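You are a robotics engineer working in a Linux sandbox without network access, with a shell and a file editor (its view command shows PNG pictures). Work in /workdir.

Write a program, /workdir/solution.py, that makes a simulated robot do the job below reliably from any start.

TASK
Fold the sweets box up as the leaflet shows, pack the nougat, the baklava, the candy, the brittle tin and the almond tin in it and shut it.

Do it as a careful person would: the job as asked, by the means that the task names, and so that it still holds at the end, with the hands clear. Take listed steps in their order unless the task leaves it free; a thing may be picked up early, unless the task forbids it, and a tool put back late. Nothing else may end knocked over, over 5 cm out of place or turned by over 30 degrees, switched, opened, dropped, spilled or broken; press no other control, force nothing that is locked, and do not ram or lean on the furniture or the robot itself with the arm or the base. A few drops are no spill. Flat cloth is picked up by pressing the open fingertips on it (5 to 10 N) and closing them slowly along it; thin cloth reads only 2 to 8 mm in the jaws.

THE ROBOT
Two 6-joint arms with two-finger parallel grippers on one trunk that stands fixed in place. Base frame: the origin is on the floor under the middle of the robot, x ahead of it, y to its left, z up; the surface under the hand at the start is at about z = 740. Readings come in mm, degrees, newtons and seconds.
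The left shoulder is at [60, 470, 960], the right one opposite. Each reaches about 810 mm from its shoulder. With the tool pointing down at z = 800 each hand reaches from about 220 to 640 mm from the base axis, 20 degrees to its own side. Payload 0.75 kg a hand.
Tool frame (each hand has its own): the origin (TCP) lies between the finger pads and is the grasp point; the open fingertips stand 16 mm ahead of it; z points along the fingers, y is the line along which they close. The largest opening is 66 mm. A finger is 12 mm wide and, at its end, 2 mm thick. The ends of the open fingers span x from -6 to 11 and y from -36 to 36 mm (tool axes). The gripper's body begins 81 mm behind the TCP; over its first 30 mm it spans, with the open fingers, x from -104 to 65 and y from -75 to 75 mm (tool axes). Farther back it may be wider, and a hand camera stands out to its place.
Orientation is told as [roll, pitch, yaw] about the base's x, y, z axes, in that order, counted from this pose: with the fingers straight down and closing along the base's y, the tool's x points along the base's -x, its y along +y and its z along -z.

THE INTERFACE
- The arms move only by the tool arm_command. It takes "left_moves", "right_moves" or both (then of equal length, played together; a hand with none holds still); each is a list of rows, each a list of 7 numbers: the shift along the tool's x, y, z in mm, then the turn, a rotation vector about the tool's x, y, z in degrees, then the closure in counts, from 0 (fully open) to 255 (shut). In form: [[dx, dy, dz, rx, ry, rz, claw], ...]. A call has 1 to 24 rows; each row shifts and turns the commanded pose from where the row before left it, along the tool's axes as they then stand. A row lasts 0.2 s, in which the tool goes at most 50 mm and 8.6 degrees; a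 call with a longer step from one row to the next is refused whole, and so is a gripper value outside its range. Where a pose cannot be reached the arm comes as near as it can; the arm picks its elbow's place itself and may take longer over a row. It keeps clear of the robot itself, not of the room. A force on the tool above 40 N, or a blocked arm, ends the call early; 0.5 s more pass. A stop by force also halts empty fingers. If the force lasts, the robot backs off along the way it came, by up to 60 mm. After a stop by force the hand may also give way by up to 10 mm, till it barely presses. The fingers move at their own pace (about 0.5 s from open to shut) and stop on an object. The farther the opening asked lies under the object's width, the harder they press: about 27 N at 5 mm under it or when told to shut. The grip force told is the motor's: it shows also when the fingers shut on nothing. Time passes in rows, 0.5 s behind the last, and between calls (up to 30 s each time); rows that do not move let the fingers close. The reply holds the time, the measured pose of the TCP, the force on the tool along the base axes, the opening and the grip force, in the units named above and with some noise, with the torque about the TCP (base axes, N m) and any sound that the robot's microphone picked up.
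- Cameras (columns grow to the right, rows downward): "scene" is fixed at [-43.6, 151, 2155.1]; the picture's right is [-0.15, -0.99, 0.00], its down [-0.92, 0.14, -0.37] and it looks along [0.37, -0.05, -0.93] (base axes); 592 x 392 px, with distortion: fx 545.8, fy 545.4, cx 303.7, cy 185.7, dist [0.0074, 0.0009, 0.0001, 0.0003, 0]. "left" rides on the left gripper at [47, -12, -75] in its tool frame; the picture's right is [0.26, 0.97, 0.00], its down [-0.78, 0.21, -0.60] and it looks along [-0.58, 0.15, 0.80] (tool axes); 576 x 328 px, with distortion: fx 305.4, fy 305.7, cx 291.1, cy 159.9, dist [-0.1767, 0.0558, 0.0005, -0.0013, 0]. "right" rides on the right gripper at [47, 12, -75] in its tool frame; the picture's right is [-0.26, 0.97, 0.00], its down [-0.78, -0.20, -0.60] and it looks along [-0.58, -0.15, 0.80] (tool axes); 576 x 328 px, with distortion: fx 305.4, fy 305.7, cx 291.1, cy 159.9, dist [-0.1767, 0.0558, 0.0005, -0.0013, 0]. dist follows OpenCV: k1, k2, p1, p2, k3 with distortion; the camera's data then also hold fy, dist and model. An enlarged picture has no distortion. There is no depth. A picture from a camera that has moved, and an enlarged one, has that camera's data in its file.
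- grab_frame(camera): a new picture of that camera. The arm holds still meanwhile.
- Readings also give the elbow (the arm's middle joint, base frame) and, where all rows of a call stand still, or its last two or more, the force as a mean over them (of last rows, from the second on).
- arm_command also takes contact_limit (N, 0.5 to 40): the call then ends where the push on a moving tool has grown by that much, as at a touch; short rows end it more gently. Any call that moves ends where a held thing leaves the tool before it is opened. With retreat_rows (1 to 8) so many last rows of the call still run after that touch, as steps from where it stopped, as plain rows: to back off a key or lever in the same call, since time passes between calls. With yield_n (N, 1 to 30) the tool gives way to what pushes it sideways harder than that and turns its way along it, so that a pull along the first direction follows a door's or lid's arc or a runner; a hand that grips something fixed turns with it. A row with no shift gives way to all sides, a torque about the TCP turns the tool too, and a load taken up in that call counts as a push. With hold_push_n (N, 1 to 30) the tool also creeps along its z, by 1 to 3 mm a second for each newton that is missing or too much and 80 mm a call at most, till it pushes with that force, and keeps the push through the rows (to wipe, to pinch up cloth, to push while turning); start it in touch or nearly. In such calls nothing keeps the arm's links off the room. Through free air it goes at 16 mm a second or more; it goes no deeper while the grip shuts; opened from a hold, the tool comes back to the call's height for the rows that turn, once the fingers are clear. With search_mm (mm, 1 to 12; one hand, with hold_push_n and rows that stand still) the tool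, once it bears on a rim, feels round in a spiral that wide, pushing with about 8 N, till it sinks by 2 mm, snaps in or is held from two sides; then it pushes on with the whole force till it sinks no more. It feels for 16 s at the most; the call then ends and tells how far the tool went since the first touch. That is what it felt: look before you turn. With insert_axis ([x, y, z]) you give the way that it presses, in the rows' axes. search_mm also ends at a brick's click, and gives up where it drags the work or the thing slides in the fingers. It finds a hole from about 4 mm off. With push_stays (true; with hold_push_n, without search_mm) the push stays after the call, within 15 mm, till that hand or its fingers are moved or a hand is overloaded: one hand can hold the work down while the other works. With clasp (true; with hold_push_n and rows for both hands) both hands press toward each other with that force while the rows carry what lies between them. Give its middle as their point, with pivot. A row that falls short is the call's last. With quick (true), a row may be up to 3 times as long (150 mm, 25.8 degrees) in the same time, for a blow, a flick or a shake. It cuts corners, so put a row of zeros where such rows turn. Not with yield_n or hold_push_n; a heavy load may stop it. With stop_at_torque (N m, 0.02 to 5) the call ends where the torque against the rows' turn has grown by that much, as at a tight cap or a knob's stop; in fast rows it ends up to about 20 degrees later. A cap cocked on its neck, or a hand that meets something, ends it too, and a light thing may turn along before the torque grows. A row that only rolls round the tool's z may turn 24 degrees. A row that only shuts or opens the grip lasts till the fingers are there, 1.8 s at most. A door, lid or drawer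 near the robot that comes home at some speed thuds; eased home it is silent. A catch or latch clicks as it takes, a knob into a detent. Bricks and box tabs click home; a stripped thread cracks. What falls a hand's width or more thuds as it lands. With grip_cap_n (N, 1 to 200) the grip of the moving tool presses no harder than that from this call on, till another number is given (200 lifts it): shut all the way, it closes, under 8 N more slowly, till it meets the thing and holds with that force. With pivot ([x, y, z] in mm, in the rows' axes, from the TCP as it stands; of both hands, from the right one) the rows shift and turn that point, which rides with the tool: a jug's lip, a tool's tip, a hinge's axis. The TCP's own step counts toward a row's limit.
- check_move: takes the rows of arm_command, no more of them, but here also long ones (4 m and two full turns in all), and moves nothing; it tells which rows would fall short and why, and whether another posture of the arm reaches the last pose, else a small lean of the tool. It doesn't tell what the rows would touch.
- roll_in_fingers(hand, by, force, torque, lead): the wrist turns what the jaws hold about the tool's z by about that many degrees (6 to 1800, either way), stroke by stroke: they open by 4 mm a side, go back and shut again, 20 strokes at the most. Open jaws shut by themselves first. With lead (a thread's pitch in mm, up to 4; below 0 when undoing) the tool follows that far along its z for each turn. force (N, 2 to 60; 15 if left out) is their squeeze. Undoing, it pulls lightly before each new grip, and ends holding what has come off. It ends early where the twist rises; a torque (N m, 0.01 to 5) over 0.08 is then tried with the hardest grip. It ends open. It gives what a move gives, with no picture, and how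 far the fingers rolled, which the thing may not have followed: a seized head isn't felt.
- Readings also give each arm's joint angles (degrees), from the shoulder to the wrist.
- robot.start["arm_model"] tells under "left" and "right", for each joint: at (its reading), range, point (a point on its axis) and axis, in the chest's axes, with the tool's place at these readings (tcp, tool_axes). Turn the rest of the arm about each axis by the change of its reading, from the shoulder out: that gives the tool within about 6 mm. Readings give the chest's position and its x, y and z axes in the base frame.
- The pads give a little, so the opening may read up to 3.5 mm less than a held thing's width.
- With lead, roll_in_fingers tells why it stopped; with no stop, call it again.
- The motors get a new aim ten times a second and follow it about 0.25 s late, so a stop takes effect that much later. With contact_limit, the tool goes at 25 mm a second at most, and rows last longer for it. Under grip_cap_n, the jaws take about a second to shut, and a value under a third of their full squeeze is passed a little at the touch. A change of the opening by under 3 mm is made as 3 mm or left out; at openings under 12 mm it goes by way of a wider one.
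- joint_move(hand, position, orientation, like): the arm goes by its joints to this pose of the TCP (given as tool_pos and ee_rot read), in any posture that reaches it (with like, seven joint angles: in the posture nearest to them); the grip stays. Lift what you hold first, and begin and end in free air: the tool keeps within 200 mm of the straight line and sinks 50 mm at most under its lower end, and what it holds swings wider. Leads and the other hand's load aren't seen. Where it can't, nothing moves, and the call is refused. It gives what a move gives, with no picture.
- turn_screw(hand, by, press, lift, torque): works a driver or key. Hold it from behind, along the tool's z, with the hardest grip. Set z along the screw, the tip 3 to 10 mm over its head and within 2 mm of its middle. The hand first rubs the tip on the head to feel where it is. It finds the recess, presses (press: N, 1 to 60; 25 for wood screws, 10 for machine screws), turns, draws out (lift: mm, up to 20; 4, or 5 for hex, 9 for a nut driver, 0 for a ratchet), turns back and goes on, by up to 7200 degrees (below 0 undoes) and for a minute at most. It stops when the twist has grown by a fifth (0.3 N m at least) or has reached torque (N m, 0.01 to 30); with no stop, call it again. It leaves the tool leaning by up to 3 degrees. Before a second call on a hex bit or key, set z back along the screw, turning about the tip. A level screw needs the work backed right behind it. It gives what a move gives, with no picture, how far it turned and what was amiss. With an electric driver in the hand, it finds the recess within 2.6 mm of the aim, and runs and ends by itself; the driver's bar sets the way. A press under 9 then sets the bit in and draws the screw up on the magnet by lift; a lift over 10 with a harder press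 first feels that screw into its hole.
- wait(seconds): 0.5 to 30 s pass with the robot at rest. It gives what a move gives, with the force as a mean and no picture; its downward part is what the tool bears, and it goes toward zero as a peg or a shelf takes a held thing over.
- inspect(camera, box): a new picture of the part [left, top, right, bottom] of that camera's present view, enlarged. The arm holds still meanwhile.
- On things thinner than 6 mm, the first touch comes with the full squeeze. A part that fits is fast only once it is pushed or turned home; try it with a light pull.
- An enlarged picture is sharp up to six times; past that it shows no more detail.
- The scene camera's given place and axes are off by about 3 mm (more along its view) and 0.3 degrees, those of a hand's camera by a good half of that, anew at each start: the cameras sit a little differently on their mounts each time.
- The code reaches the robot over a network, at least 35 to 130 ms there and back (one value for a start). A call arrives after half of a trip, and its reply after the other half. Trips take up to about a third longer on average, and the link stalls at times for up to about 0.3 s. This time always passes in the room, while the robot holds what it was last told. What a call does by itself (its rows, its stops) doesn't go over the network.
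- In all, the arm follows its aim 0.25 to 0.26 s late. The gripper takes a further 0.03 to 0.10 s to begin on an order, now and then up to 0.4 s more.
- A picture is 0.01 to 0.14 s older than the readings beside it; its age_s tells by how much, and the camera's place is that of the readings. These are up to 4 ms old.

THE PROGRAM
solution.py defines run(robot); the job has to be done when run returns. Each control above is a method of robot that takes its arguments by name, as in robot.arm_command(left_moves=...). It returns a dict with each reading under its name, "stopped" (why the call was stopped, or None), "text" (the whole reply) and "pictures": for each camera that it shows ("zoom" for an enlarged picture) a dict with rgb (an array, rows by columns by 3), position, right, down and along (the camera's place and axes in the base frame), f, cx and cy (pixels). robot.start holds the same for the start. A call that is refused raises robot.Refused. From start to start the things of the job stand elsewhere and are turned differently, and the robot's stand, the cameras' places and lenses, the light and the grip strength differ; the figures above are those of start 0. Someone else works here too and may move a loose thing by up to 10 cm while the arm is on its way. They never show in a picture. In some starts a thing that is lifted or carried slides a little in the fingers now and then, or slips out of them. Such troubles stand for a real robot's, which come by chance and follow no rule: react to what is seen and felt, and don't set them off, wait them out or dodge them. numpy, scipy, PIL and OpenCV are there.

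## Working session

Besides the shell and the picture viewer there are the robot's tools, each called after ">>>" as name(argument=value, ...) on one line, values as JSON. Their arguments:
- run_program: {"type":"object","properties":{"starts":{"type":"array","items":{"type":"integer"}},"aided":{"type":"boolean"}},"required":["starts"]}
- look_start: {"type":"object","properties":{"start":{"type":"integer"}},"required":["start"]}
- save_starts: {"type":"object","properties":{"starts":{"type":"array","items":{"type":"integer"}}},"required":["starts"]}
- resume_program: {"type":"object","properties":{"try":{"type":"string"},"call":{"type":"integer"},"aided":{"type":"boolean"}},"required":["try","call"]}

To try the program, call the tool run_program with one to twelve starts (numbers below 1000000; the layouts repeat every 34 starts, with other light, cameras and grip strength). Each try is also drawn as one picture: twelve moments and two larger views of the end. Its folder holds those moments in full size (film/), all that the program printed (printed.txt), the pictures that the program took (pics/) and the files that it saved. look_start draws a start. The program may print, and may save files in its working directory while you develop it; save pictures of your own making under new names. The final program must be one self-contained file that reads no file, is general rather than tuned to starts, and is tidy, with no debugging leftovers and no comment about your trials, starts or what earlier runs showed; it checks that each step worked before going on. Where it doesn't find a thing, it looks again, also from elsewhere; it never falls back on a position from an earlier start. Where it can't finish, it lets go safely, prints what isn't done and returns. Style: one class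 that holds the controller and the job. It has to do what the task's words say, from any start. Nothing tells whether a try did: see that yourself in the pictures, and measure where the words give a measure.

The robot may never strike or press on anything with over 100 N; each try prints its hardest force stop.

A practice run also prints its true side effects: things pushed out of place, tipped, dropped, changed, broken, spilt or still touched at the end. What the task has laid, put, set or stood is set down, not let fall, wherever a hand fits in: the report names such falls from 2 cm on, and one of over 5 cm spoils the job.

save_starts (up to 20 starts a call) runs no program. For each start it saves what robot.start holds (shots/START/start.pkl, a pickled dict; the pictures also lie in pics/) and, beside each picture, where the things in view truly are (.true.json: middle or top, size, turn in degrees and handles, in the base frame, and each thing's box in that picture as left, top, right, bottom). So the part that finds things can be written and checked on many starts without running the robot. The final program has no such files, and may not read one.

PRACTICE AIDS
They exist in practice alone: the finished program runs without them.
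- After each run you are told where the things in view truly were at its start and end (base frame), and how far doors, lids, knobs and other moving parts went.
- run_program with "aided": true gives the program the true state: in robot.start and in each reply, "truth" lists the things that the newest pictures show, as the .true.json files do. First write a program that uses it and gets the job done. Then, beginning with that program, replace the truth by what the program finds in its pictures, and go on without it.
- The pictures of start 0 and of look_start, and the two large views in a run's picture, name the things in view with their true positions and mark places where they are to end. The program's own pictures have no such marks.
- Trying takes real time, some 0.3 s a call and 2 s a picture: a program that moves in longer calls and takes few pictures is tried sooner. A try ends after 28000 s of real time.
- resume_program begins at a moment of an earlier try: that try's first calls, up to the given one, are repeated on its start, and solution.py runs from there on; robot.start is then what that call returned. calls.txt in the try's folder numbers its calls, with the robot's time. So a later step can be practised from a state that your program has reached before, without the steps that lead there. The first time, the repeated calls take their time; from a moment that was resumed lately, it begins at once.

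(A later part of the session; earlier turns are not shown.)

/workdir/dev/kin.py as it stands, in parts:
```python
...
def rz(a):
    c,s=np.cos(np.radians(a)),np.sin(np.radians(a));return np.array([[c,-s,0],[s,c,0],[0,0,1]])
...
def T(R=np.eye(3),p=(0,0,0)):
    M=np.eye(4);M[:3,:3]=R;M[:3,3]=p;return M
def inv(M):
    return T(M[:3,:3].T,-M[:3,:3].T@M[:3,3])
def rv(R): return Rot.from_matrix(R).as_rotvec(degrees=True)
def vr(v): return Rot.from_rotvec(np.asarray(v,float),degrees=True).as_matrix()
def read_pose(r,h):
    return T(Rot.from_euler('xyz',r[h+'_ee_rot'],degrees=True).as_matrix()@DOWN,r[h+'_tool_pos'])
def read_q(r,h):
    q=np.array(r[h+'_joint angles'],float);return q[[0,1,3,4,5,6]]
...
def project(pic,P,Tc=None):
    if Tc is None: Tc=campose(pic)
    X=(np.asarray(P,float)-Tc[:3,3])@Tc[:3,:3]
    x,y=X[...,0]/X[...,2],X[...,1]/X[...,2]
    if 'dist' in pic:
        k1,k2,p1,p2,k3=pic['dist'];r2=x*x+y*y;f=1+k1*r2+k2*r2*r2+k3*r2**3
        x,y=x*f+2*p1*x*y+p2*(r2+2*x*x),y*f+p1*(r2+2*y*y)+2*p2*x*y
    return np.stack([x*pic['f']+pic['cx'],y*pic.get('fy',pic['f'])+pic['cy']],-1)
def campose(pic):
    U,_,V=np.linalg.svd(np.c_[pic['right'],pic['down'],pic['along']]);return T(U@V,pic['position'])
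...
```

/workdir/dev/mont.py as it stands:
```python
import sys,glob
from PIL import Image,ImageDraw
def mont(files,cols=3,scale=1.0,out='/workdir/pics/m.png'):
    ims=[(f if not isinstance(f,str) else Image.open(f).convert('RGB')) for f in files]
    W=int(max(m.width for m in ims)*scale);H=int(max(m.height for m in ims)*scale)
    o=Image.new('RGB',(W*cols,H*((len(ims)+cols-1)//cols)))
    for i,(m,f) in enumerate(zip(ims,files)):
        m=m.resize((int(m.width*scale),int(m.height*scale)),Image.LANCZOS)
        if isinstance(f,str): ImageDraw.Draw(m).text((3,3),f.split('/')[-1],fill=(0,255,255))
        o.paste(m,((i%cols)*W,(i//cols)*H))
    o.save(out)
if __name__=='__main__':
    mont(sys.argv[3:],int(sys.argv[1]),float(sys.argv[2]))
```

>>> run_program(starts=[0,11], aided=true)

```text
start 0: the program ran to its end; ended at 266 s after 105 calls; force stops 0; side effects: none; picture: runs/008_start0/film.png
truly, at the start (base frame, mm): sweets box middle [482.0, -75.0, 741.0], turned 25.0 degrees; nougat middle [338.0, 371.0, 750.0], turned -142.0 degrees; sweets box inside top [481.0, -74.0, 743.0], turned 25.0 degrees; baklava middle [515.0, 290.0, 750.0], turned 128.0 degrees; candy middle [539.0, 509.0, 750.0], turned 62.0 degrees; brittle tin middle [419.0, -350.0, 750.0], turned 176.0 degrees; almond tin middle [504.0, -422.0, 750.0], turned 51.0 degrees; sweets box lid middle [391.0, 118.0, 741.0], turned to 0.0 degrees (shut 90.0, open 0.0); sweets box left lid wing middle [300.0, 78.0, 741.0], turned to 0.0 degrees (shut 90.0, open 0.0); sweets box lid flap middle [348.0, 207.0, 741.0], turned to 0.0 degrees (shut 90.0, open 0.0); sweets box right lid wing middle [479.0, 163.0, 741.0], turned to 0.0 degrees (shut 90.0, open 0.0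); sweets box back wall middle [435.0, 24.0, 741.0], turned to -0.0 degrees (shut 90.0, open 0.0); sweets box left back ear middle [337.0, -24.0, 741.0], turned to 0.0 degrees (shut 90.0, open 0.0); sweets box left side middle [383.0, -122.0, 741.0], turned to 0.0 degrees (shut 90.0, open 0.0); sweets box right back ear middle [534.0, 70.0, 741.0], turned to 0.0 degrees (shut 90.0, open 0.0); sweets box left front ear middle [431.0, -221.0, 741.0], turned to -0.0 degrees (shut 90.0, open 0.0)
truly, at the end (base frame, mm): sweets box middle [482.0, -75.0, 741.0], turned 25.0 degrees; nougat middle [338.0, 371.0, 750.0], turned -142.0 degrees; sweets box inside top [481.0, -74.0, 743.0], turned 25.0 degrees; baklava middle [515.0, 290.0, 750.0], turned 128.0 degrees; candy middle [539.0, 509.0, 750.0], turned 62.0 degrees; brittle tin middle [419.0, -350.0, 750.0], turned 176.0 degrees; almond tin middle [550.0, -355.0, 750.0], turned 51.0 degrees; sweets box left front ear middle [431.0, -221.0, 741.0], turned to -0.0 degrees (shut 90.0, open 0.0); sweets box left side middle [383.0, -122.0, 741.0], turned to 0.0 degrees (shut 90.0, open 0.0); sweets box left back ear middle [337.0, -24.0, 741.0], turned to 0.0 degrees (shut 90.0, open 0.0); sweets box front wall middle [529.0, -174.0, 741.0], turned to -0.0 degrees (shut 90.0, open 0.0); sweets box wall top middle [541.0, -200.0, 741.0], turned to -0.0 degrees (shut 90.0, open 0.0); sweets box inner wall middle [553.0, -225.0, 741.0], turned to -0.0 degrees (shut 90.0, open 0.0); sweets box back wall middle [435.0, 24.0, 741.0], turned to -0.0 degrees (shut 90.0, open 0.0); sweets box left lid wing middle [300.0, 78.0, 741.0], turned to 0.0 degrees (shut 90.0, open 0.0); sweets box lid flap middle [348.0, 207.0, 741.0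], turned to 0.0 degrees (shut 90.0, open 0.0)
truly, parts that move: sweets box lid turns from 90 (shut) to 0 (open) degrees: 0 at the start, 0 to 0 on the way, 0 at the end; sweets box left lid wing turns from 90 (shut) to 0 (open) degrees: 0 at the start, 0 to 0 on the way, 0 at the end; sweets box lid flap turns from 90 (shut) to 0 (open) degrees: 0 at the start, 0 to 0 on the way, 0 at the end; sweets box right lid wing turns from 90 (shut) to 0 (open) degrees: 0 at the start, 0 to 0 on the way, 0 at the end; sweets box back wall turns from 90 (shut) to 0 (open) degrees: -0 at the start, -0 to -0 on the way, -0 at the end; sweets box left back ear turns from 90 (shut) to 0 (open) degrees: 0 at the start, 0 to 0 on the way, 0 at the end; sweets box left side turns from 90 (shut) to 0 (open) degrees: 0 at the start, 0 to 0 on the way, 0 at the end; sweets box right back ear turns from 90 (shut) to 0 (open) degrees: 0 at the start, 0 to 0 on the way, 0 at the end
t [49.75 42.13 63.95 23.09 49.02 62.78] [-2.6   2.53  0.83  0.31 -0.01 -0.07] [-3.3, 3.2, 0.5] 158
left [  32.1    23.78  107.64    1.79   18.37 -118.88] [-2.87 -5.26 -3.23 -0.29  0.58 -0.31] [2.3, -1.9, -1.2] 167
left [  55.37   39.86   59.81  -17.63   71.06 -109.03] [-1.15  1.86  1.38  0.12  0.19  0.04] [-3.9, 5.1, -0.7] 171
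right [24.9  39.81 60.15  1.89 93.44 10.12] [-1.69  0.88 -1.81  0.37  0.18 -0.01] [-4.7, -3.4, 0.5] 179
right [ -4.15  26.   103.63   1.94  46.89 -18.96] [-1.1   2.86 -9.13  1.16  0.76  0.06] [3.2, -0.9, -1.2] 182
right [ 49.66  18.19 111.33  -3.1   42.86  51.53] [ 2.67  3.37  6.09  0.64 -0.32 -0.13] [-0.6, -0.4, 1.3] 187
right [ 51.06  11.81 115.06  -0.07  51.91  42.72] [ 4.21  0.35  0.09 -0.1   0.12 -0.38] [2.0, 2.4, -0.1] 188
right [ 32.41  22.34  92.22 -10.31  70.83   9.42] [-4.04  2.22  0.83  0.44  0.26 -0.32] [-4.5, -1.5, -0.7] 191
right [ 50.69  17.2  107.79  35.75  44.87 125.12] [ 2.88 -0.54 -4.   -0.59 -0.12  0.38] [3.5, 2.9, -1.9] 198
right [  8.57  27.93  97.16   6.78  55.3  -12.82] [-1.85  7.08  1.13  0.94  0.58 -0.07] [-3.0, -0.3, 0.9] 206
right [ 36.23  -3.22 127.9    1.79  58.86  87.52] [ 0.37  2.06 -1.82  0.33  0.03  0.2 ] [3.6, 1.6, -0.7] 213
right [ 15.09  18.15 101.4    1.52  74.15  13.57] [-3.37  3.37 -0.33  0.63  0.27  0.04] [-4.8, -0.1, -0.2] 217
right [14.27 33.91 86.81 -4.9  60.   17.26] [-5.29  3.82 -0.38  0.86  0.78  0.8 ] [-4.7, -1.2, 1.3] 220
right [ 29.61  20.04  83.21 -11.04  87.73   4.82] [ -3.46  -0.51 -11.15  -0.02   1.25  -0.24] [0.4, 0.4, -1.4] 223
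right [ 24.56  -2.62 144.09   0.14  37.96  61.7 ] [ 1.62  5.2  -2.75  0.52  0.1   0.74] [1.6, 0.9, -1.9] 227
right [29.89 30.13 71.69 -9.7  88.61 -9.04] [-2.1  -1.72 -1.86  0.55  0.39 -0.57] [-3.7, -3.7, -1.1] 231
right [29.45 54.79 48.52  5.26 91.31  4.55] [-2.25 -0.87 -1.8   0.01  0.46  0.26] [-6.9, -3.3, 0.7] 234
right [ 58.22  29.98  68.97  26.26  55.82 158.55] [  3.39  -0.62 -10.    -1.18   0.14   0.14] [3.8, 5.0, -0.7] 243
right [36.19 20.68 93.56  0.44 84.12 73.6 ] [ 0.11  5.55 -4.34  0.08  0.33 -0.01] [3.1, 2.1, -0.1] 248
right [ 35.83  19.36  95.14 -17.99  66.64  11.15] [-0.64  4.66 -5.59  0.07  0.52 -0.27] [2.7, 2.8, -0.3] 251
right [42.86 37.02 70.24 -0.42 90.1  54.93] [-0.98 -0.19  1.02  0.04  0.27  0.33] [-3.6, -4.0, -0.1] 254
right [ 20.23   6.51 125.13  -4.51  53.84  48.25] [-1.1   4.43 -2.05  0.58  0.52  0.04] [3.3, 1.7, -2.2] 258
right [ 42.6   13.06 120.27   4.38  56.48  43.48] [-2.4  -0.59  1.93  0.12  0.02 -0.44] [-2.1, -1.4, 0.1] 260

start 11: the program ran to its end; ended at 241 s after 99 calls; force stops 0; side effects: none; picture: runs/008_start11/film.png
truly, at the start (base frame, mm): sweets box middle [406.0, 5.0, 741.0], turned 2.0 degrees; nougat middle [379.0, 410.0, 750.0], turned -50.0 degrees; sweets box inside top [406.0, 7.0, 743.0], turned 2.0 degrees; baklava middle [578.0, 377.0, 750.0], turned 137.0 degrees; candy middle [650.0, 348.0, 750.0], turned -89.0 degrees; brittle tin middle [679.0, -324.0, 750.0], turned 46.0 degrees; almond tin middle [353.0, -310.0, 750.0], turned 44.0 degrees; sweets box left front ear middle [301.0, -109.0, 741.0], turned to -0.0 degrees (shut 90.0, open 0.0); sweets box front wall middle [410.0, -104.0, 741.0], turned to -0.0 degrees (shut 90.0, open 0.0); sweets box left side middle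 [297.0, 1.0, 741.0], turned to 0.0 degrees (shut 90.0, open 0.0); sweets box wall top middle [411.0, -132.0, 741.0], turned to -0.0 degrees (shut 90.0, open 0.0); sweets box inner wall middle [412.0, -160.0, 741.0], turned to -0.0 degrees (shut 90.0, open 0.0); sweets box right front ear middle [519.0, -101.0, 741.0], turned to -0.0 degrees (shut 90.0, open 0.0); sweets box left back ear middle [293.0, 110.0, 741.0], turned to 0.0 degrees (shut 90.0, open 0.0); sweets box right side middle [515.0, 9.0, 741.0], turned to 0.0 degrees (shut 90.0, open 0.0); sweets box back wall middle [402.0, 114.0, 741.0], turned to -0.0 degrees (shut 90.0, open 0.0)
truly, at the end (base frame, mm): sweets box middle [406.0, 5.0, 741.0], turned 2.0 degrees; nougat middle [379.0, 410.0, 750.0], turned -50.0 degrees; sweets box inside top [406.0, 7.0, 743.0], turned 2.0 degrees; baklava middle [578.0, 377.0, 750.0], turned 137.0 degrees; candy middle [650.0, 348.0, 750.0], turned -89.0 degrees; brittle tin middle [679.0, -324.0, 750.0], turned 46.0 degrees; almond tin middle [353.0, -310.0, 750.0], turned 44.0 degrees; sweets box lid flap middle [394.0, 318.0, 741.0], turned to 0.0 degrees (shut 90.0, open 0.0); sweets box lid middle [398.0, 218.0, 741.0], turned to 0.0 degrees (shut 90.0, open 0.0); sweets box left lid wing middle [299.0, 218.0, 741.0], turned to 0.0 degrees (shut 90.0, open 0.0); sweets box right lid wing middle [496.0, 225.0, 741.0], turned to 0.0 degrees (shut 90.0, open 0.0); sweets box inner wall middle [412.0, -160.0, 741.0], turned to -0.0 degrees (shut 90.0, open 0.0); sweets box wall top middle [411.0, -132.0, 741.0], turned to -0.0 degrees (shut 90.0, open 0.0); sweets box right front ear middle [519.0, -101.0, 741.0], turned to -0.0 degrees (shut 90.0, open 0.0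)
truly, parts that move: sweets box left front ear turns from 90 (shut) to 0 (open) degrees: -0 at the start, -0 to -0 on the way, -0 at the end; sweets box front wall turns from 90 (shut) to 0 (open) degrees: -0 at the start, -0 to -0 on the way, -0 at the end; sweets box left side turns from 90 (shut) to 0 (open) degrees: 0 at the start, 0 to 0 on the way, 0 at the end; sweets box wall top turns from 90 (shut) to 0 (open) degrees: -0 at the start, -0 to -0 on the way, -0 at the end; sweets box inner wall turns from 90 (shut) to 0 (open) degrees: -0 at the start, -0 to -0 on the way, -0 at the end; sweets box right front ear turns from 90 (shut) to 0 (open) degrees: -0 at the start, -0 to -0 on the way, -0 at the end; sweets box left back ear turns from 90 (shut) to 0 (open) degrees: 0 at the start, 0 to 0 on the way, 0 at the end; sweets box right side turns from 90 (shut) to 0 (open) degrees: 0 at the start, 0 to 0 on the way, 0 at the end
.4    14.83  101.29   -2.99   58.28 -105.18] [-2.72 -2.73 -3.87 -0.16  0.94  0.3 ] [2.4, -2.2, 0.2] 154
left [52.21 27.38 95.69  0.57 71.75 40.96] [ 1.7   0.14  4.07 -0.24 -0.33  0.08] [0.4, 1.4, 0.9] 162
left [ 59.81  52.16  29.46   2.3   86.35 125.06] [ 2.34  1.67 -0.2   0.81 -0.06 -0.14] [-3.9, 6.3, -1.7] 166
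right [33.58 40.01 62.74 -1.85 74.34 -5.27] [-3.06 -0.41 -0.05  0.39  0.74 -0.42] [-4.4, -3.2, 0.7] 173
right [ 25.38  34.72  57.63   2.03 101.03  10.86] [ -1.18   3.02 -10.44   0.16   0.95   0.59] [2.9, 2.4, -1.3] 176
right [ -2.73   1.3  128.38   1.82  46.8  -17.47] [ 1.69  6.24 -2.07  1.11  0.54  0.06] [3.6, -0.3, -0.6] 180
right [ 50.98  12.46 108.93  -2.93  51.04  52.41] [-1.6  -2.87  1.45  0.24 -0.12 -0.08] [-2.0, -2.6, -0.6] 184
right [ 54.34  13.21 100.73  -0.14  64.84  46.02] [ 0.47 -3.99  1.15  0.05 -0.26 -0.58] [-2.6, -3.8, -0.6] 186
right [39.78 22.58 77.9  -9.03 85.89 14.09] [-3.19  2.65  1.99  0.66  0.03  0.18] [-2.6, -2.8, -1.7] 189
right [ 10.28  13.07 110.27   6.66  56.87 -10.89] [-0.07  5.65 -3.03  0.81  0.64  0.13] [3.4, 1.7, -0.9] 191
right [ 32.16  48.87  57.92  10.64  71.95 -10.37] [-1.35  0.19  1.86  0.4   0.54 -0.17] [-5.7, -4.1, 0.0] 194
right [ 21.24   2.14 110.88   2.95  80.46  19.48] [ 1.79  3.01 -2.68  1.02  0.18  0.65] [2.7, 1.3, -0.7] 199
right [  2.04  17.   119.47  18.16  43.62 -38.62] [ 2.37  5.22  3.1   1.04 -0.69  0.34] [1.6, 1.6, 1.9] 203
right [ 14.38  12.36 109.03  -4.93  59.34  17.44] [-4.68 -1.34 -7.61  0.77  1.27 -0.31] [-0.6, 0.2, -1.4] 207
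right [ -0.98  28.02  90.35   0.37  61.5  -29.6 ] [-2.39  6.11 -3.46  1.01  0.63 -0.14] [-3.7, -0.1, 0.5] 211
right [ 37.91  19.74  69.77  -9.58 102.71  10.51] [ 1.77 -1.63 -5.97  0.11  1.42  0.22] [-1.7, -1.0, -2.3] 214
right [ 37.31  39.95  41.52  -8.81 109.89  -4.92] [-1.68  0.36  1.44  0.24  0.14 -0.19] [-5.9, -4.3, -3.2] 217
right [ 44.8   20.81  78.06 -16.34  84.09  14.9 ] [ 2.83 -0.06 -5.48  0.15  1.16 -0.16] [4.5, 2.8, 0.6] 221
right [ -9.81  12.36 102.98   3.68  62.6  -46.91] [ 0.74  5.22 -6.99  1.41  0.77 -0.02] [3.4, 0.2, -1.0] 225
right [ 45.17  32.66  63.27   0.27 101.43  57.18] [-1.01 -1.27  1.07  0.69  0.01  0.11] [-4.8, -3.8, -0.7] 231
right [ 33.38   8.31 110.58  -0.74  59.48  21.01] [-0.03  4.3  -1.7   0.21  0.52  0.07] [3.0, 3.0, -0.3] 235
right [33.69 28.91 77.14 -4.54 79.98 22.91] [-2.98  1.42  0.18  0.85  0.31  0.35] [-3.7, -4.1, -0.2] 238
right [ -4.4   28.88  76.46  -0.79  76.93 -30.49] [-1.49  5.69 -3.18  1.14  0.39 -0.24] [-1.6, -0.2, 0.2] 242
```

```bash
cd /workdir; ls runs; cat runs/*_start11/printed.txt
```

```text
002_start1
003_start0
005_start0
006_start0
007_start0
008_start0
008_start11
left [  33.9    52.42   40.12   -8.38   96.84 -121.7 ] [-1.   -3.17  0.46 -0.24  0.35  0.23] [-0.5, 0.9, -0.2] 13
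left [65.46 43.44 49.71  0.45 88.19 57.66] [  3.53   1.28 -12.05   1.26   0.34   0.24] [2.1, -5.9, -0.4] 24
left [ 32.22  40.26  75.73  28.6   65.06 158.12] [-0.3  -0.57 -4.74  0.22  0.43 -0.51] [2.4, -1.6, -0.6] 32
left [  41.24   22.84   92.74   -3.16   61.26 -121.17] [ 1.39  1.06 -4.22  0.31  0.67  0.64] [1.6, -2.0, -1.1] 49
left [ 22.42  23.03  84.13   5.3   85.49 -60.54] [-3.42 -1.34 -6.21 -0.07  1.44 -0.58] [-0.5, 0.5, -1.1] 54
left [ 40.82  40.29  57.    -2.87  76.96 122.8 ] [-1.01  2.01  1.01  0.09  0.55  0.15] [-4.5, 4.0, -1.2] 68
left [41.65 41.27 52.48 19.55 84.59 88.29] [ 1.76  3.58 -0.73  0.32  0.27  0.69] [-3.4, 3.2, -0.7] 72
left [ 24.24  15.27 107.57  29.4   63.64  44.69] [-0.48 -3.52 -3.97  0.18  0.65  0.24] [2.8, -1.8, -0.3] 77
left [52.16 20.03 91.34  0.09 74.38 93.84] [-1.08  1.33  1.21 -0.38  0.2   0.11] [-1.8, 2.8, -0.8] 82
left [ 20.57  19.35 100.35  30.77  64.69  52.42] [-0.57 -0.34 -2.74  0.18  0.7   0.  ] [3.6, -0.5, -1.0] 86
left [ 67.58  49.05  57.66 -23.48  68.58 150.87] [0.8  1.97 0.65 0.54 0.15 0.32] [-1.8, 5.8, 0.3] 94
left [  29.84    2.5   110.11   -4.97   51.2  -148.9 ] [-1.18 -2.41 -1.93 -0.15  0.55  0.23] [1.8, -1.7, -0.7] 111
left [59.55 46.18 48.11  3.72 94.2  -4.27] [ 1.56  1.98 -0.43  0.58 -0.24 -0.14] [-3.2, 5.4, -0.5] 119
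left [ 50.92  33.92  75.43   1.69  69.98 158.17] [-2.55 -2.15 -6.34  0.72  0.4  -0.43] [3.8, -3.9, -0.4] 128
left [ 56.01  15.2  100.42  -2.21  57.33 136.98] [ 2.17  1.2  -3.73  0.51  0.18  1.  ] [2.7, -3.1, -1.0] 131
left [  33.96   26.11   98.56    5.51   48.71 -139.27] [-1.29 -4.14  5.9  -0.57 -0.36  0.28] [-0.9, -0.1, 0.9] 145
left [ 47.28  54.89  44.89   1.6   77.71 -47.21] [0.49 2.99 1.47 0.27 0.14 0.2 ] [-4.4, 4.2, 0.4] 150
left [  26.4    14.83  101.29   -2.99   58.28 -105.18] [-2.72 -2.73 -3.87 -0.16  0.94  0.3 ] [2.4, -2.2, 0.2] 154
left [52.21 27.38 95.69  0.57 71.75 40.96] [ 1.7   0.14  4.07 -0.24 -0.33  0.08] [0.4, 1.4, 0.9] 162
left [ 59.81  52.16  29.46   2.3   86.35 125.06] [ 2.34  1.67 -0.2   0.81 -0.06 -0.14] [-3.9, 6.3, -1.7] 166
right [33.58 40.01 62.74 -1.85 74.34 -5.27] [-3.06 -0.41 -0.05  0.39  0.74 -0.42] [-4.4, -3.2, 0.7] 173
right [ 25.38  34.72  57.63   2.03 101.03  10.86] [ -1.18   3.02 -10.44   0.16   0.95   0.59] [2.9, 2.4, -1.3] 176
right [ -2.73   1.3  128.38   1.82  46.8  -17.47] [ 1.69  6.24 -2.07  1.11  0.54  0.06] [3.6, -0.3, -0.6] 180
right [ 50.98  12.46 108.93  -2.93  51.04  52.41] [-1.6  -2.87  1.45  0.24 -0.12 -0.08] [-2.0, -2.6, -0.6] 184
right [ 54.34  13.21 100.73  -0.14  64.84  46.02] [ 0.47 -3.99  1.15  0.05 -0.26 -0.58] [-2.6, -3.8, -0.6] 186
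right [39.78 22.58 77.9  -9.03 85.89 14.09] [-3.19  2.65  1.99  0.66  0.03  0.18] [-2.6, -2.8, -1.7] 189
right [ 10.28  13.07 110.27   6.66  56.87 -10.89] [-0.07  5.65 -3.03  0.81  0.64  0.13] [3.4, 1.7, -0.9] 191
right [ 32.16  48.87  57.92  10.64  71.95 -10.37] [-1.35  0.19  1.86  0.4   0.54 -0.17] [-5.7, -4.1, 0.0] 194
right [ 21.24   2.14 110.88   2.95  80.46  19.48] [ 1.79  3.01 -2.68  1.02  0.18  0.65] [2.7, 1.3, -0.7] 199
right [  2.04  17.   119.47  18.16  43.62 -38.62] [ 2.37  5.22  3.1   1.04 -0.69  0.34] [1.6, 1.6, 1.9] 203
right [ 14.38  12.36 109.03  -4.93  59.34  17.44] [-4.68 -1.34 -7.61  0.77  1.27 -0.31] [-0.6, 0.2, -1.4] 207
right [ -0.98  28.02  90.35   0.37  61.5  -29.6 ] [-2.39  6.11 -3.46  1.01  0.63 -0.14] [-3.7, -0.1, 0.5] 211
right [ 37.91  19.74  69.77  -9.58 102.71  10.51] [ 1.77 -1.63 -5.97  0.11  1.42  0.22] [-1.7, -1.0, -2.3] 214
right [ 37.31  39.95  41.52  -8.81 109.89  -4.92] [-1.68  0.36  1.44  0.24  0.14 -0.19] [-5.9, -4.3, -3.2] 217
right [ 44.8   20.81  78.06 -16.34  84.09  14.9 ] [ 2.83 -0.06 -5.48  0.15  1.16 -0.16] [4.5, 2.8, 0.6] 221
right [ -9.81  12.36 102.98   3.68  62.6  -46.91] [ 0.74  5.22 -6.99  1.41  0.77 -0.02] [3.4, 0.2, -1.0] 225
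right [ 45.17  32.66  63.27   0.27 101.43  57.18] [-1.01 -1.27  1.07  0.69  0.01  0.11] [-4.8, -3.8, -0.7] 231
right [ 33.38   8.31 110.58  -0.74  59.48  21.01] [-0.03  4.3  -1.7   0.21  0.52  0.07] [3.0, 3.0, -0.3] 235
right [33.69 28.91 77.14 -4.54 79.98 22.91] [-2.98  1.42  0.18  0.85  0.31  0.35] [-3.7, -4.1, -0.2] 238
right [ -4.4   28.88  76.46  -0.79  76.93 -30.49] [-1.49  5.69 -3.18  1.14  0.39 -0.24] [-1.6, -0.2, 0.2] 242
```

```bash
cd /workdir; cat > dev/fit1.py <<'E'
import sys;sys.path.insert(0,'/workdir/dev')
from kin import *
import pickle
from mont import *
from scipy.ndimage import map_coordinates,gaussian_filter
from scipy.optimize import least_squares
HALF=[(0,-189.8),(28.3,-189.8),(30.8,-193),(61.8,-193),(64,-189.8),(78.2,-189.8),(81,-135.5),(87.5,-135.5),(87.5,-141.3),(122,-141.3),(131.8,-121.5),(131.8,-81.7),(134,-81.7),(134,81.6),(131.8,81.6),(131.8,117.5),(122,138),(87.5,138),(87.5,135.3),(80.3,135.3),(80.3,141),(87.6,142.3),(96.6,148.3),(103.5,156),(113.2,170.3),(121.3,187),(121.3,269.5),(80.3,286),(80.3,292.9),(74.5,293.3),(63,334.2),(0,334.2)]
OUT=np.array(HALF+[(-x,y) for x,y in HALF[::-1]][1:],float)
def samples(poly,d=5):
    P=[];N=[]
    for a,b in zip(poly[:-1],poly[1:]):
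        L=np.linalg.norm(b-a)
        if L<8: continue
        n=max(1,int(L/d));t=(b-a)/L
        for s in (np.arange(n)+.5)/n*(L-4)+2: P.append(np.r_[a+t*s,0]);N.append([t[1],-t[0],0])
    return np.array(P),np.array(N)
P0,N0=samples(OUT)
def boxpose(truth):
    loc={'sweets box':(0,0),'sweets box lid':(0,213.4),'sweets box lid flap':(0,312.8),'sweets box left lid wing':(-98.8,216.6),'sweets box right lid wing':(98.8,216.6),'sweets box back wall':(0,109.4),'sweets box left side':(-109.2,0),'sweets box right side':(109.2,0),'sweets box front wall':(0,-109.4),'sweets box wall top':(0,-137.5),'sweets box inner wall':(0,-165.5),'sweets box left back ear':(-109,108.9),'sweets box right back ear':(109,108.9),'sweets box left front ear':(-109,-109.9),'sweets box right front ear':(109,-109.9)}
    A=np.array([loc[n] for n in truth if n in loc]);B=np.array([truth[n]['centre'][:2] for n in truth if n in loc])
    a=(A-A.mean(0))@[1,1j];b=(B-B.mean(0))@[1,1j];th=np.degrees(np.angle((b*a.conj()).sum()));R=rz(th)
    return T(R,np.r_[B.mean(0)-R[:2,:2]@A.mean(0),742])
def fit(pic,B,C):
    g=pic['rgb'].astype(np.float32);blue=gaussian_filter(g[...,2],.7);red=gaussian_filter(g[...,0],.7);H,W=blue.shape
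    P=P0@B[:3,:3].T+B[:3,3];N=N0@B[:3,:3].T
    sam=lambda im,u:map_coordinates(im,[u[...,1],u[...,0]],order=1,mode='nearest')
    def vis(C):
        X=(P-C[:3,3])@C[:3,:3];u=project(pic,P,C)
        return (X[:,2]>50)&(np.hypot(X[:,0],X[:,1])<1.4*X[:,2])&(u[:,0]>4)&(u[:,0]<W-5)&(u[:,1]>4)&(u[:,1]<H-5)
    bl=gaussian_filter(np.clip(((g[...,2]/(g[...,0]+1))-.6)*5,0,1)*np.clip((g[...,0]-70)/40,0,1),2);tb=gaussian_filter(np.clip((.7-g[...,2]/(g[...,0]+1))*8,0,1)*np.clip((g[...,0]-40)/30,0,1),2)
    best=(-1,None);piv=C@T(p=[0,0,-60])
    for w in np.stack(np.meshgrid(*[np.arange(-7,7.1,1.)]*2,np.arange(-6,6.1,2)),-1).reshape(-1,3):
        D=piv@T(vr(w))@inv(piv)@C;v=vis(D)
        s=(sam(bl,project(pic,P[v]-4*N[v],D))*sam(tb,project(pic,P[v]+4*N[v],D))).sum()
        if s>best[0]: best=(s,D)
    C=best[1]
    for rad in (14,10,6,4,3,3):
        v=vis(C);u=project(pic,P[v],C);t=project(pic,P[v]+np.cross(N[v],[0,0,1]),C)-u;n=np.c_[-t[:,1],t[:,0]];n/=np.linalg.norm(n,axis=1)[:,None];n*=np.sign((n*(project(pic,P[v]+N[v],C)-u)).sum(1))[:,None]
        s=np.arange(-rad-3,rad+3.1,.5);U=u[:,None]+s[:,None]*n[:,None];pb=sam(blue,U);pr=sam(red,U)
        gr=pb[:,4:-8]-pb[:,8:-4];ok=(pr[:,12:]>45)&(pb[:,12:]<.75*pr[:,12:])&(pb[:,:-12]>.7*pr[:,:-12]);gr2=gr*ok
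        k=gr2[:,1:-1].argmax(1)+1;i=np.arange(len(k));a,b,c=gr[i,k-1],gr[i,k],gr[i,k+1]
        off=s[6:-6][k]+.5*np.clip(.5*(a-c)/np.minimum(a-2*b+c,-1e-3),-1,1);good=gr2[i,k]>20
        if good.sum()<15: return None
        Q=P[v][good];tg=(u+off[:,None]*n)[good];nn=n[good]
        f=lambda x:((project(pic,Q,C@T(vr(x[3:]),x[:3]))-tg)*nn).sum(1)
        r=least_squares(f,np.zeros(6),loss='cauchy',f_scale=rad/6);C=C@T(vr(r.x[3:]),r.x[:3])
    return C,np.linalg.inv(r.jac.T@r.jac+1e-9*np.eye(6))*.3**2,np.sqrt(np.mean(np.minimum(r.fun**2,1))),good.sum(),tg
if __name__=='__main__':
  res=[];ims=[]
  for run in ('008_start0','008_start11'):
    L=pickle.load(open(f'runs/{run}/log.pkl','rb'));tr={}
    for l in L:
        for t in l[2].get('truth',[]): tr[t['name']]=t
    B=boxpose(tr)
    for i,l in enumerate(L):
        if l[0]!='grab_frame': continue
        h=l[1]['camera'];pic=l[2]['pictures'][h];C0=campose(pic);r=fit(pic,B,C0)
        if r is None: print('fail');continue
        C,cov,rms,n,tg=r;M=read_pose(L[i-1][2],h);Mt=C@inv(C0)@M
        res.append(dict(run=run,h=h,q=read_q(L[i-1][2],h),M=M,C0=C0,C=C,cov=cov,rms=rms,n=n,F=L[i-1][2][h+'_contact_force'],cmd=l[3][h],i=i))
        if run=='008_start0': print(h,res[-1]['q'],(Mt[:3,3]-M[:3,3]).round(1),rv(Mt[:3,:3]@M[:3,:3].T).round(1),round(rms,2),n,np.sqrt(np.diag(cov))[[0,3]])
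        im=pic['rgb'].copy()
        for u in project(pic,P0@B[:3,:3].T+B[:3,3],C):
            if abs(u).max()<2000: cv2.circle(im,tuple(u.round().astype(int)),1,(0,255,0),-1)
        ims.append(Image.fromarray(im))
  pickle.dump(res,open('dev/cal.pkl','wb'));mont(ims[::4],4,.75)
E
time python3 dev/fit1.py
```

```text
left [  34.4   28.7  103.2   32.4   20.1 -161.2] [-6.3 -6.1 -8.3] [ 2.  -0.8 -3.3] 0.3 102 [0.19 0.07]
left [  48.    45.6   52.5   -3.1   79.2 -115.3] [ 0.5  2.2 -5.3] [ 2.2 -1.3 -1.3] 0.31 48 [1.15 0.19]
left [ 30.2  33.1  69.    7.3  90.6 -53.1] [-2.5 -0.3 -5.8] [ 2.9 -1.2 -1.7] 0.25 162 [0.48 0.04]
left [ 46.9  49.   40.7  -3.1  85.1 128.4] [ 2.9  3.2 -6. ] [ 2.7 -1.2 -0.9] 0.28 87 [0.91 0.1 ]
left [38.1 21.7 98.3 30.4 60.9 58.2] [ -0.6   2.2 -10.1] [ 2.1 -0.7 -2.9] 0.14 74 [0.73 0.24]
left [ 61.8  35.   66.1   1.   84.4 103.1] [ 6.7  3.1 -4.4] [ 2.1 -1.5 -1.5] 0.18 106 [0.46 0.11]
left [32.8 22.8 95.9 31.7 60.5 63.6] [ -1.5   1.6 -10.5] [ 2.2 -0.7 -2.8] 0.11 63 [0.91 0.29]
left [  45.    16.    93.1   -9.2   57.7 -131.8] [ 0.2  1.7 -6.4] [ 2.4 -1.4 -1.8] 0.3 72 [1.28 0.58]
left [  35.    49.6   40.1  -10.1   96.2 -122.7] [-2.6  1.3 -2.5] [ 2.7 -1.4 -0.8] 0.24 141 [0.41 0.08]
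left [ 64.3  38.2  63.9  -3.2  72.4 144.9] [ 5.9  3.3 -3.8] [ 1.8 -1.5 -1.4] 0.2 102 [0.33 0.06]
left [  43.4   39.8   72.5    3.6   59.8 -128. ] [-1.1  2.6 -7.2] [ 2.  -0.9 -1.7] 0.34 40 [0.86 0.44]
left [ 37.1  25.9  84.8  -3.6  64.9 -95.1] [-1.7 -0.2 -5.1] [ 2.7 -1.3 -1.9] 0.23 192 [0.16 0.04]
left [58.3 45.1 62.7  2.2 86.8 46.7] [ 5.4  1.7 -4.4] [ 2.1 -1.4 -1.9] 0.24 92 [0.37 0.05]
left [  40.1   43.3   52.8   -6.8   75.8 -157.8] [-1.2  1.7 -4.6] [ 2.7 -1.4 -1.2] 0.22 99 [0.24 0.09]
left [ 40.9  26.8  90.2   9.7  40.1 160. ] [-2.3 -0.8 -8.3] [ 2.6 -1.2 -2.6] 0.24 91 [0.42 0.06]
left [60.8 51.8 50.8 -2.7 74.3  5.5] [ 3.3 -2.5 -4.9] [ 2.1 -2.  -1.4] 0.24 139 [0.21 0.04]
left [ 33.4  17.  117.5  25.4  47.1 -40.6] [-2.5 -2.1 -7.4] [ 2.  -0.6 -3.2] 0.34 162 [0.13 0.03]
left [49.8 41.4 65.  22.9 48.9 62.7] [ 1.2 -2.3 -8.4] [ 2.3 -1.3 -2.1] 0.27 91 [0.47 0.07]
left [  32.6   24.3  107.4    2.9   18.5 -119.5] [-3.5 -5.8 -7.5] [ 2.4 -0.8 -2.9] 0.27 139 [0.13 0.03]
left [  55.4   39.4   60.3  -17.6   71.2 -109.1] [ 1.1  0.5 -3.6] [ 2.1 -1.9 -1.2] 0.38 82 [0.42 0.12]
right [24.9 39.7 60.8  2.3 93.  10. ] [ 2.1 -0.7 -0.6] [4.  1.5 0.2] 0.2 69 [0.92 0.33]
fail
right [ 49.6  17.8 110.6  -2.8  43.4  51.3] [-0.   0.2 -0. ] [ 2.5  1.4 -0.8] 0.18 122 [0.54 0.06]
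right [ 50.6  12.3 114.4   0.   52.3  42.5] [-1.3  1.4  0.6] [ 2.7  1.7 -0.8] 0.18 157 [0.33 0.03]
right [32.7 21.9 92.6 -9.7 70.9  9.7] [ 0.5 -0.3 -0.5] [ 3.2  2.  -0.3] 0.19 97 [0.5  0.16]
fail
right [  9.   27.9  96.9   8.   56.  -12.9] [ 5.4 -1.5 -6.5] [ 4.2  0.6 -0.5] 0.34 19 [1.25 0.37]
right [ 36.3  -2.8 127.9   2.1  58.3  87.2] [-2.  -2.6 -3.7] [ 4.8  0.5 -0.3] 0.13 19 [4.11 0.94]
right [ 15.4  17.8 102.    2.3  74.   13.3] [13.2 11.1  4.3] [-0.2  5.  -0.8] 0.27 22 [24.93  7.09]
fail
right [ 29.5  20.8  84.3 -10.5  87.    4.9] [ 2.2 -1.3 -0.2] [3.7 2.4 0.2] 0.2 109 [1.04 0.22]
fail
right [29.6 29.7 72.7 -9.  88.1 -8.9] [ 1.5 -0.8 -1.7] [3.5 2.  0.3] 0.21 127 [0.51 0.14]
right [29.4 54.7 49.2  5.4 91.3  4.2] [ 0.  -1.  -1.4] [4.2 0.9 0.3] 0.28 72 [0.57 0.22]
right [ 58.   31.2  68.4  25.9  56.3 158.3] [4.2 1.8 8.7] [ 2.8  1.5 -0.2] 0.15 46 [5.97 0.55]
right [36.6 21.7 92.8  0.9 84.  73.9] [ -35.9  -85.  -145.3] [ 34.1 -52.9   6.5] 0.37 22 [10.69  0.93]
right [ 36.2  20.4  94.5 -17.5  66.8  11.6] [ 0.1 -1.1 -1.7] [ 2.8  2.2 -0.3] 0.17 83 [0.5  0.16]
right [42.9 36.9 70.2 -0.3 90.4 54.5] [-3.1 -0.3 -3.4] [3.5 1.4 0.2] 0.24 95 [0.56 0.17]
fail
right [ 42.7  12.4 120.7   4.7  56.5  43.8] [-3.6  1.3  3. ] [ 3.5  1.7 -0.8] 0.18 35 [1.88 0.92]
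fail
fail
fail
fail
fail
fail
fail
fail
fail
real	0m19.430s
user	0m19.254s
sys	0m0.280s
```

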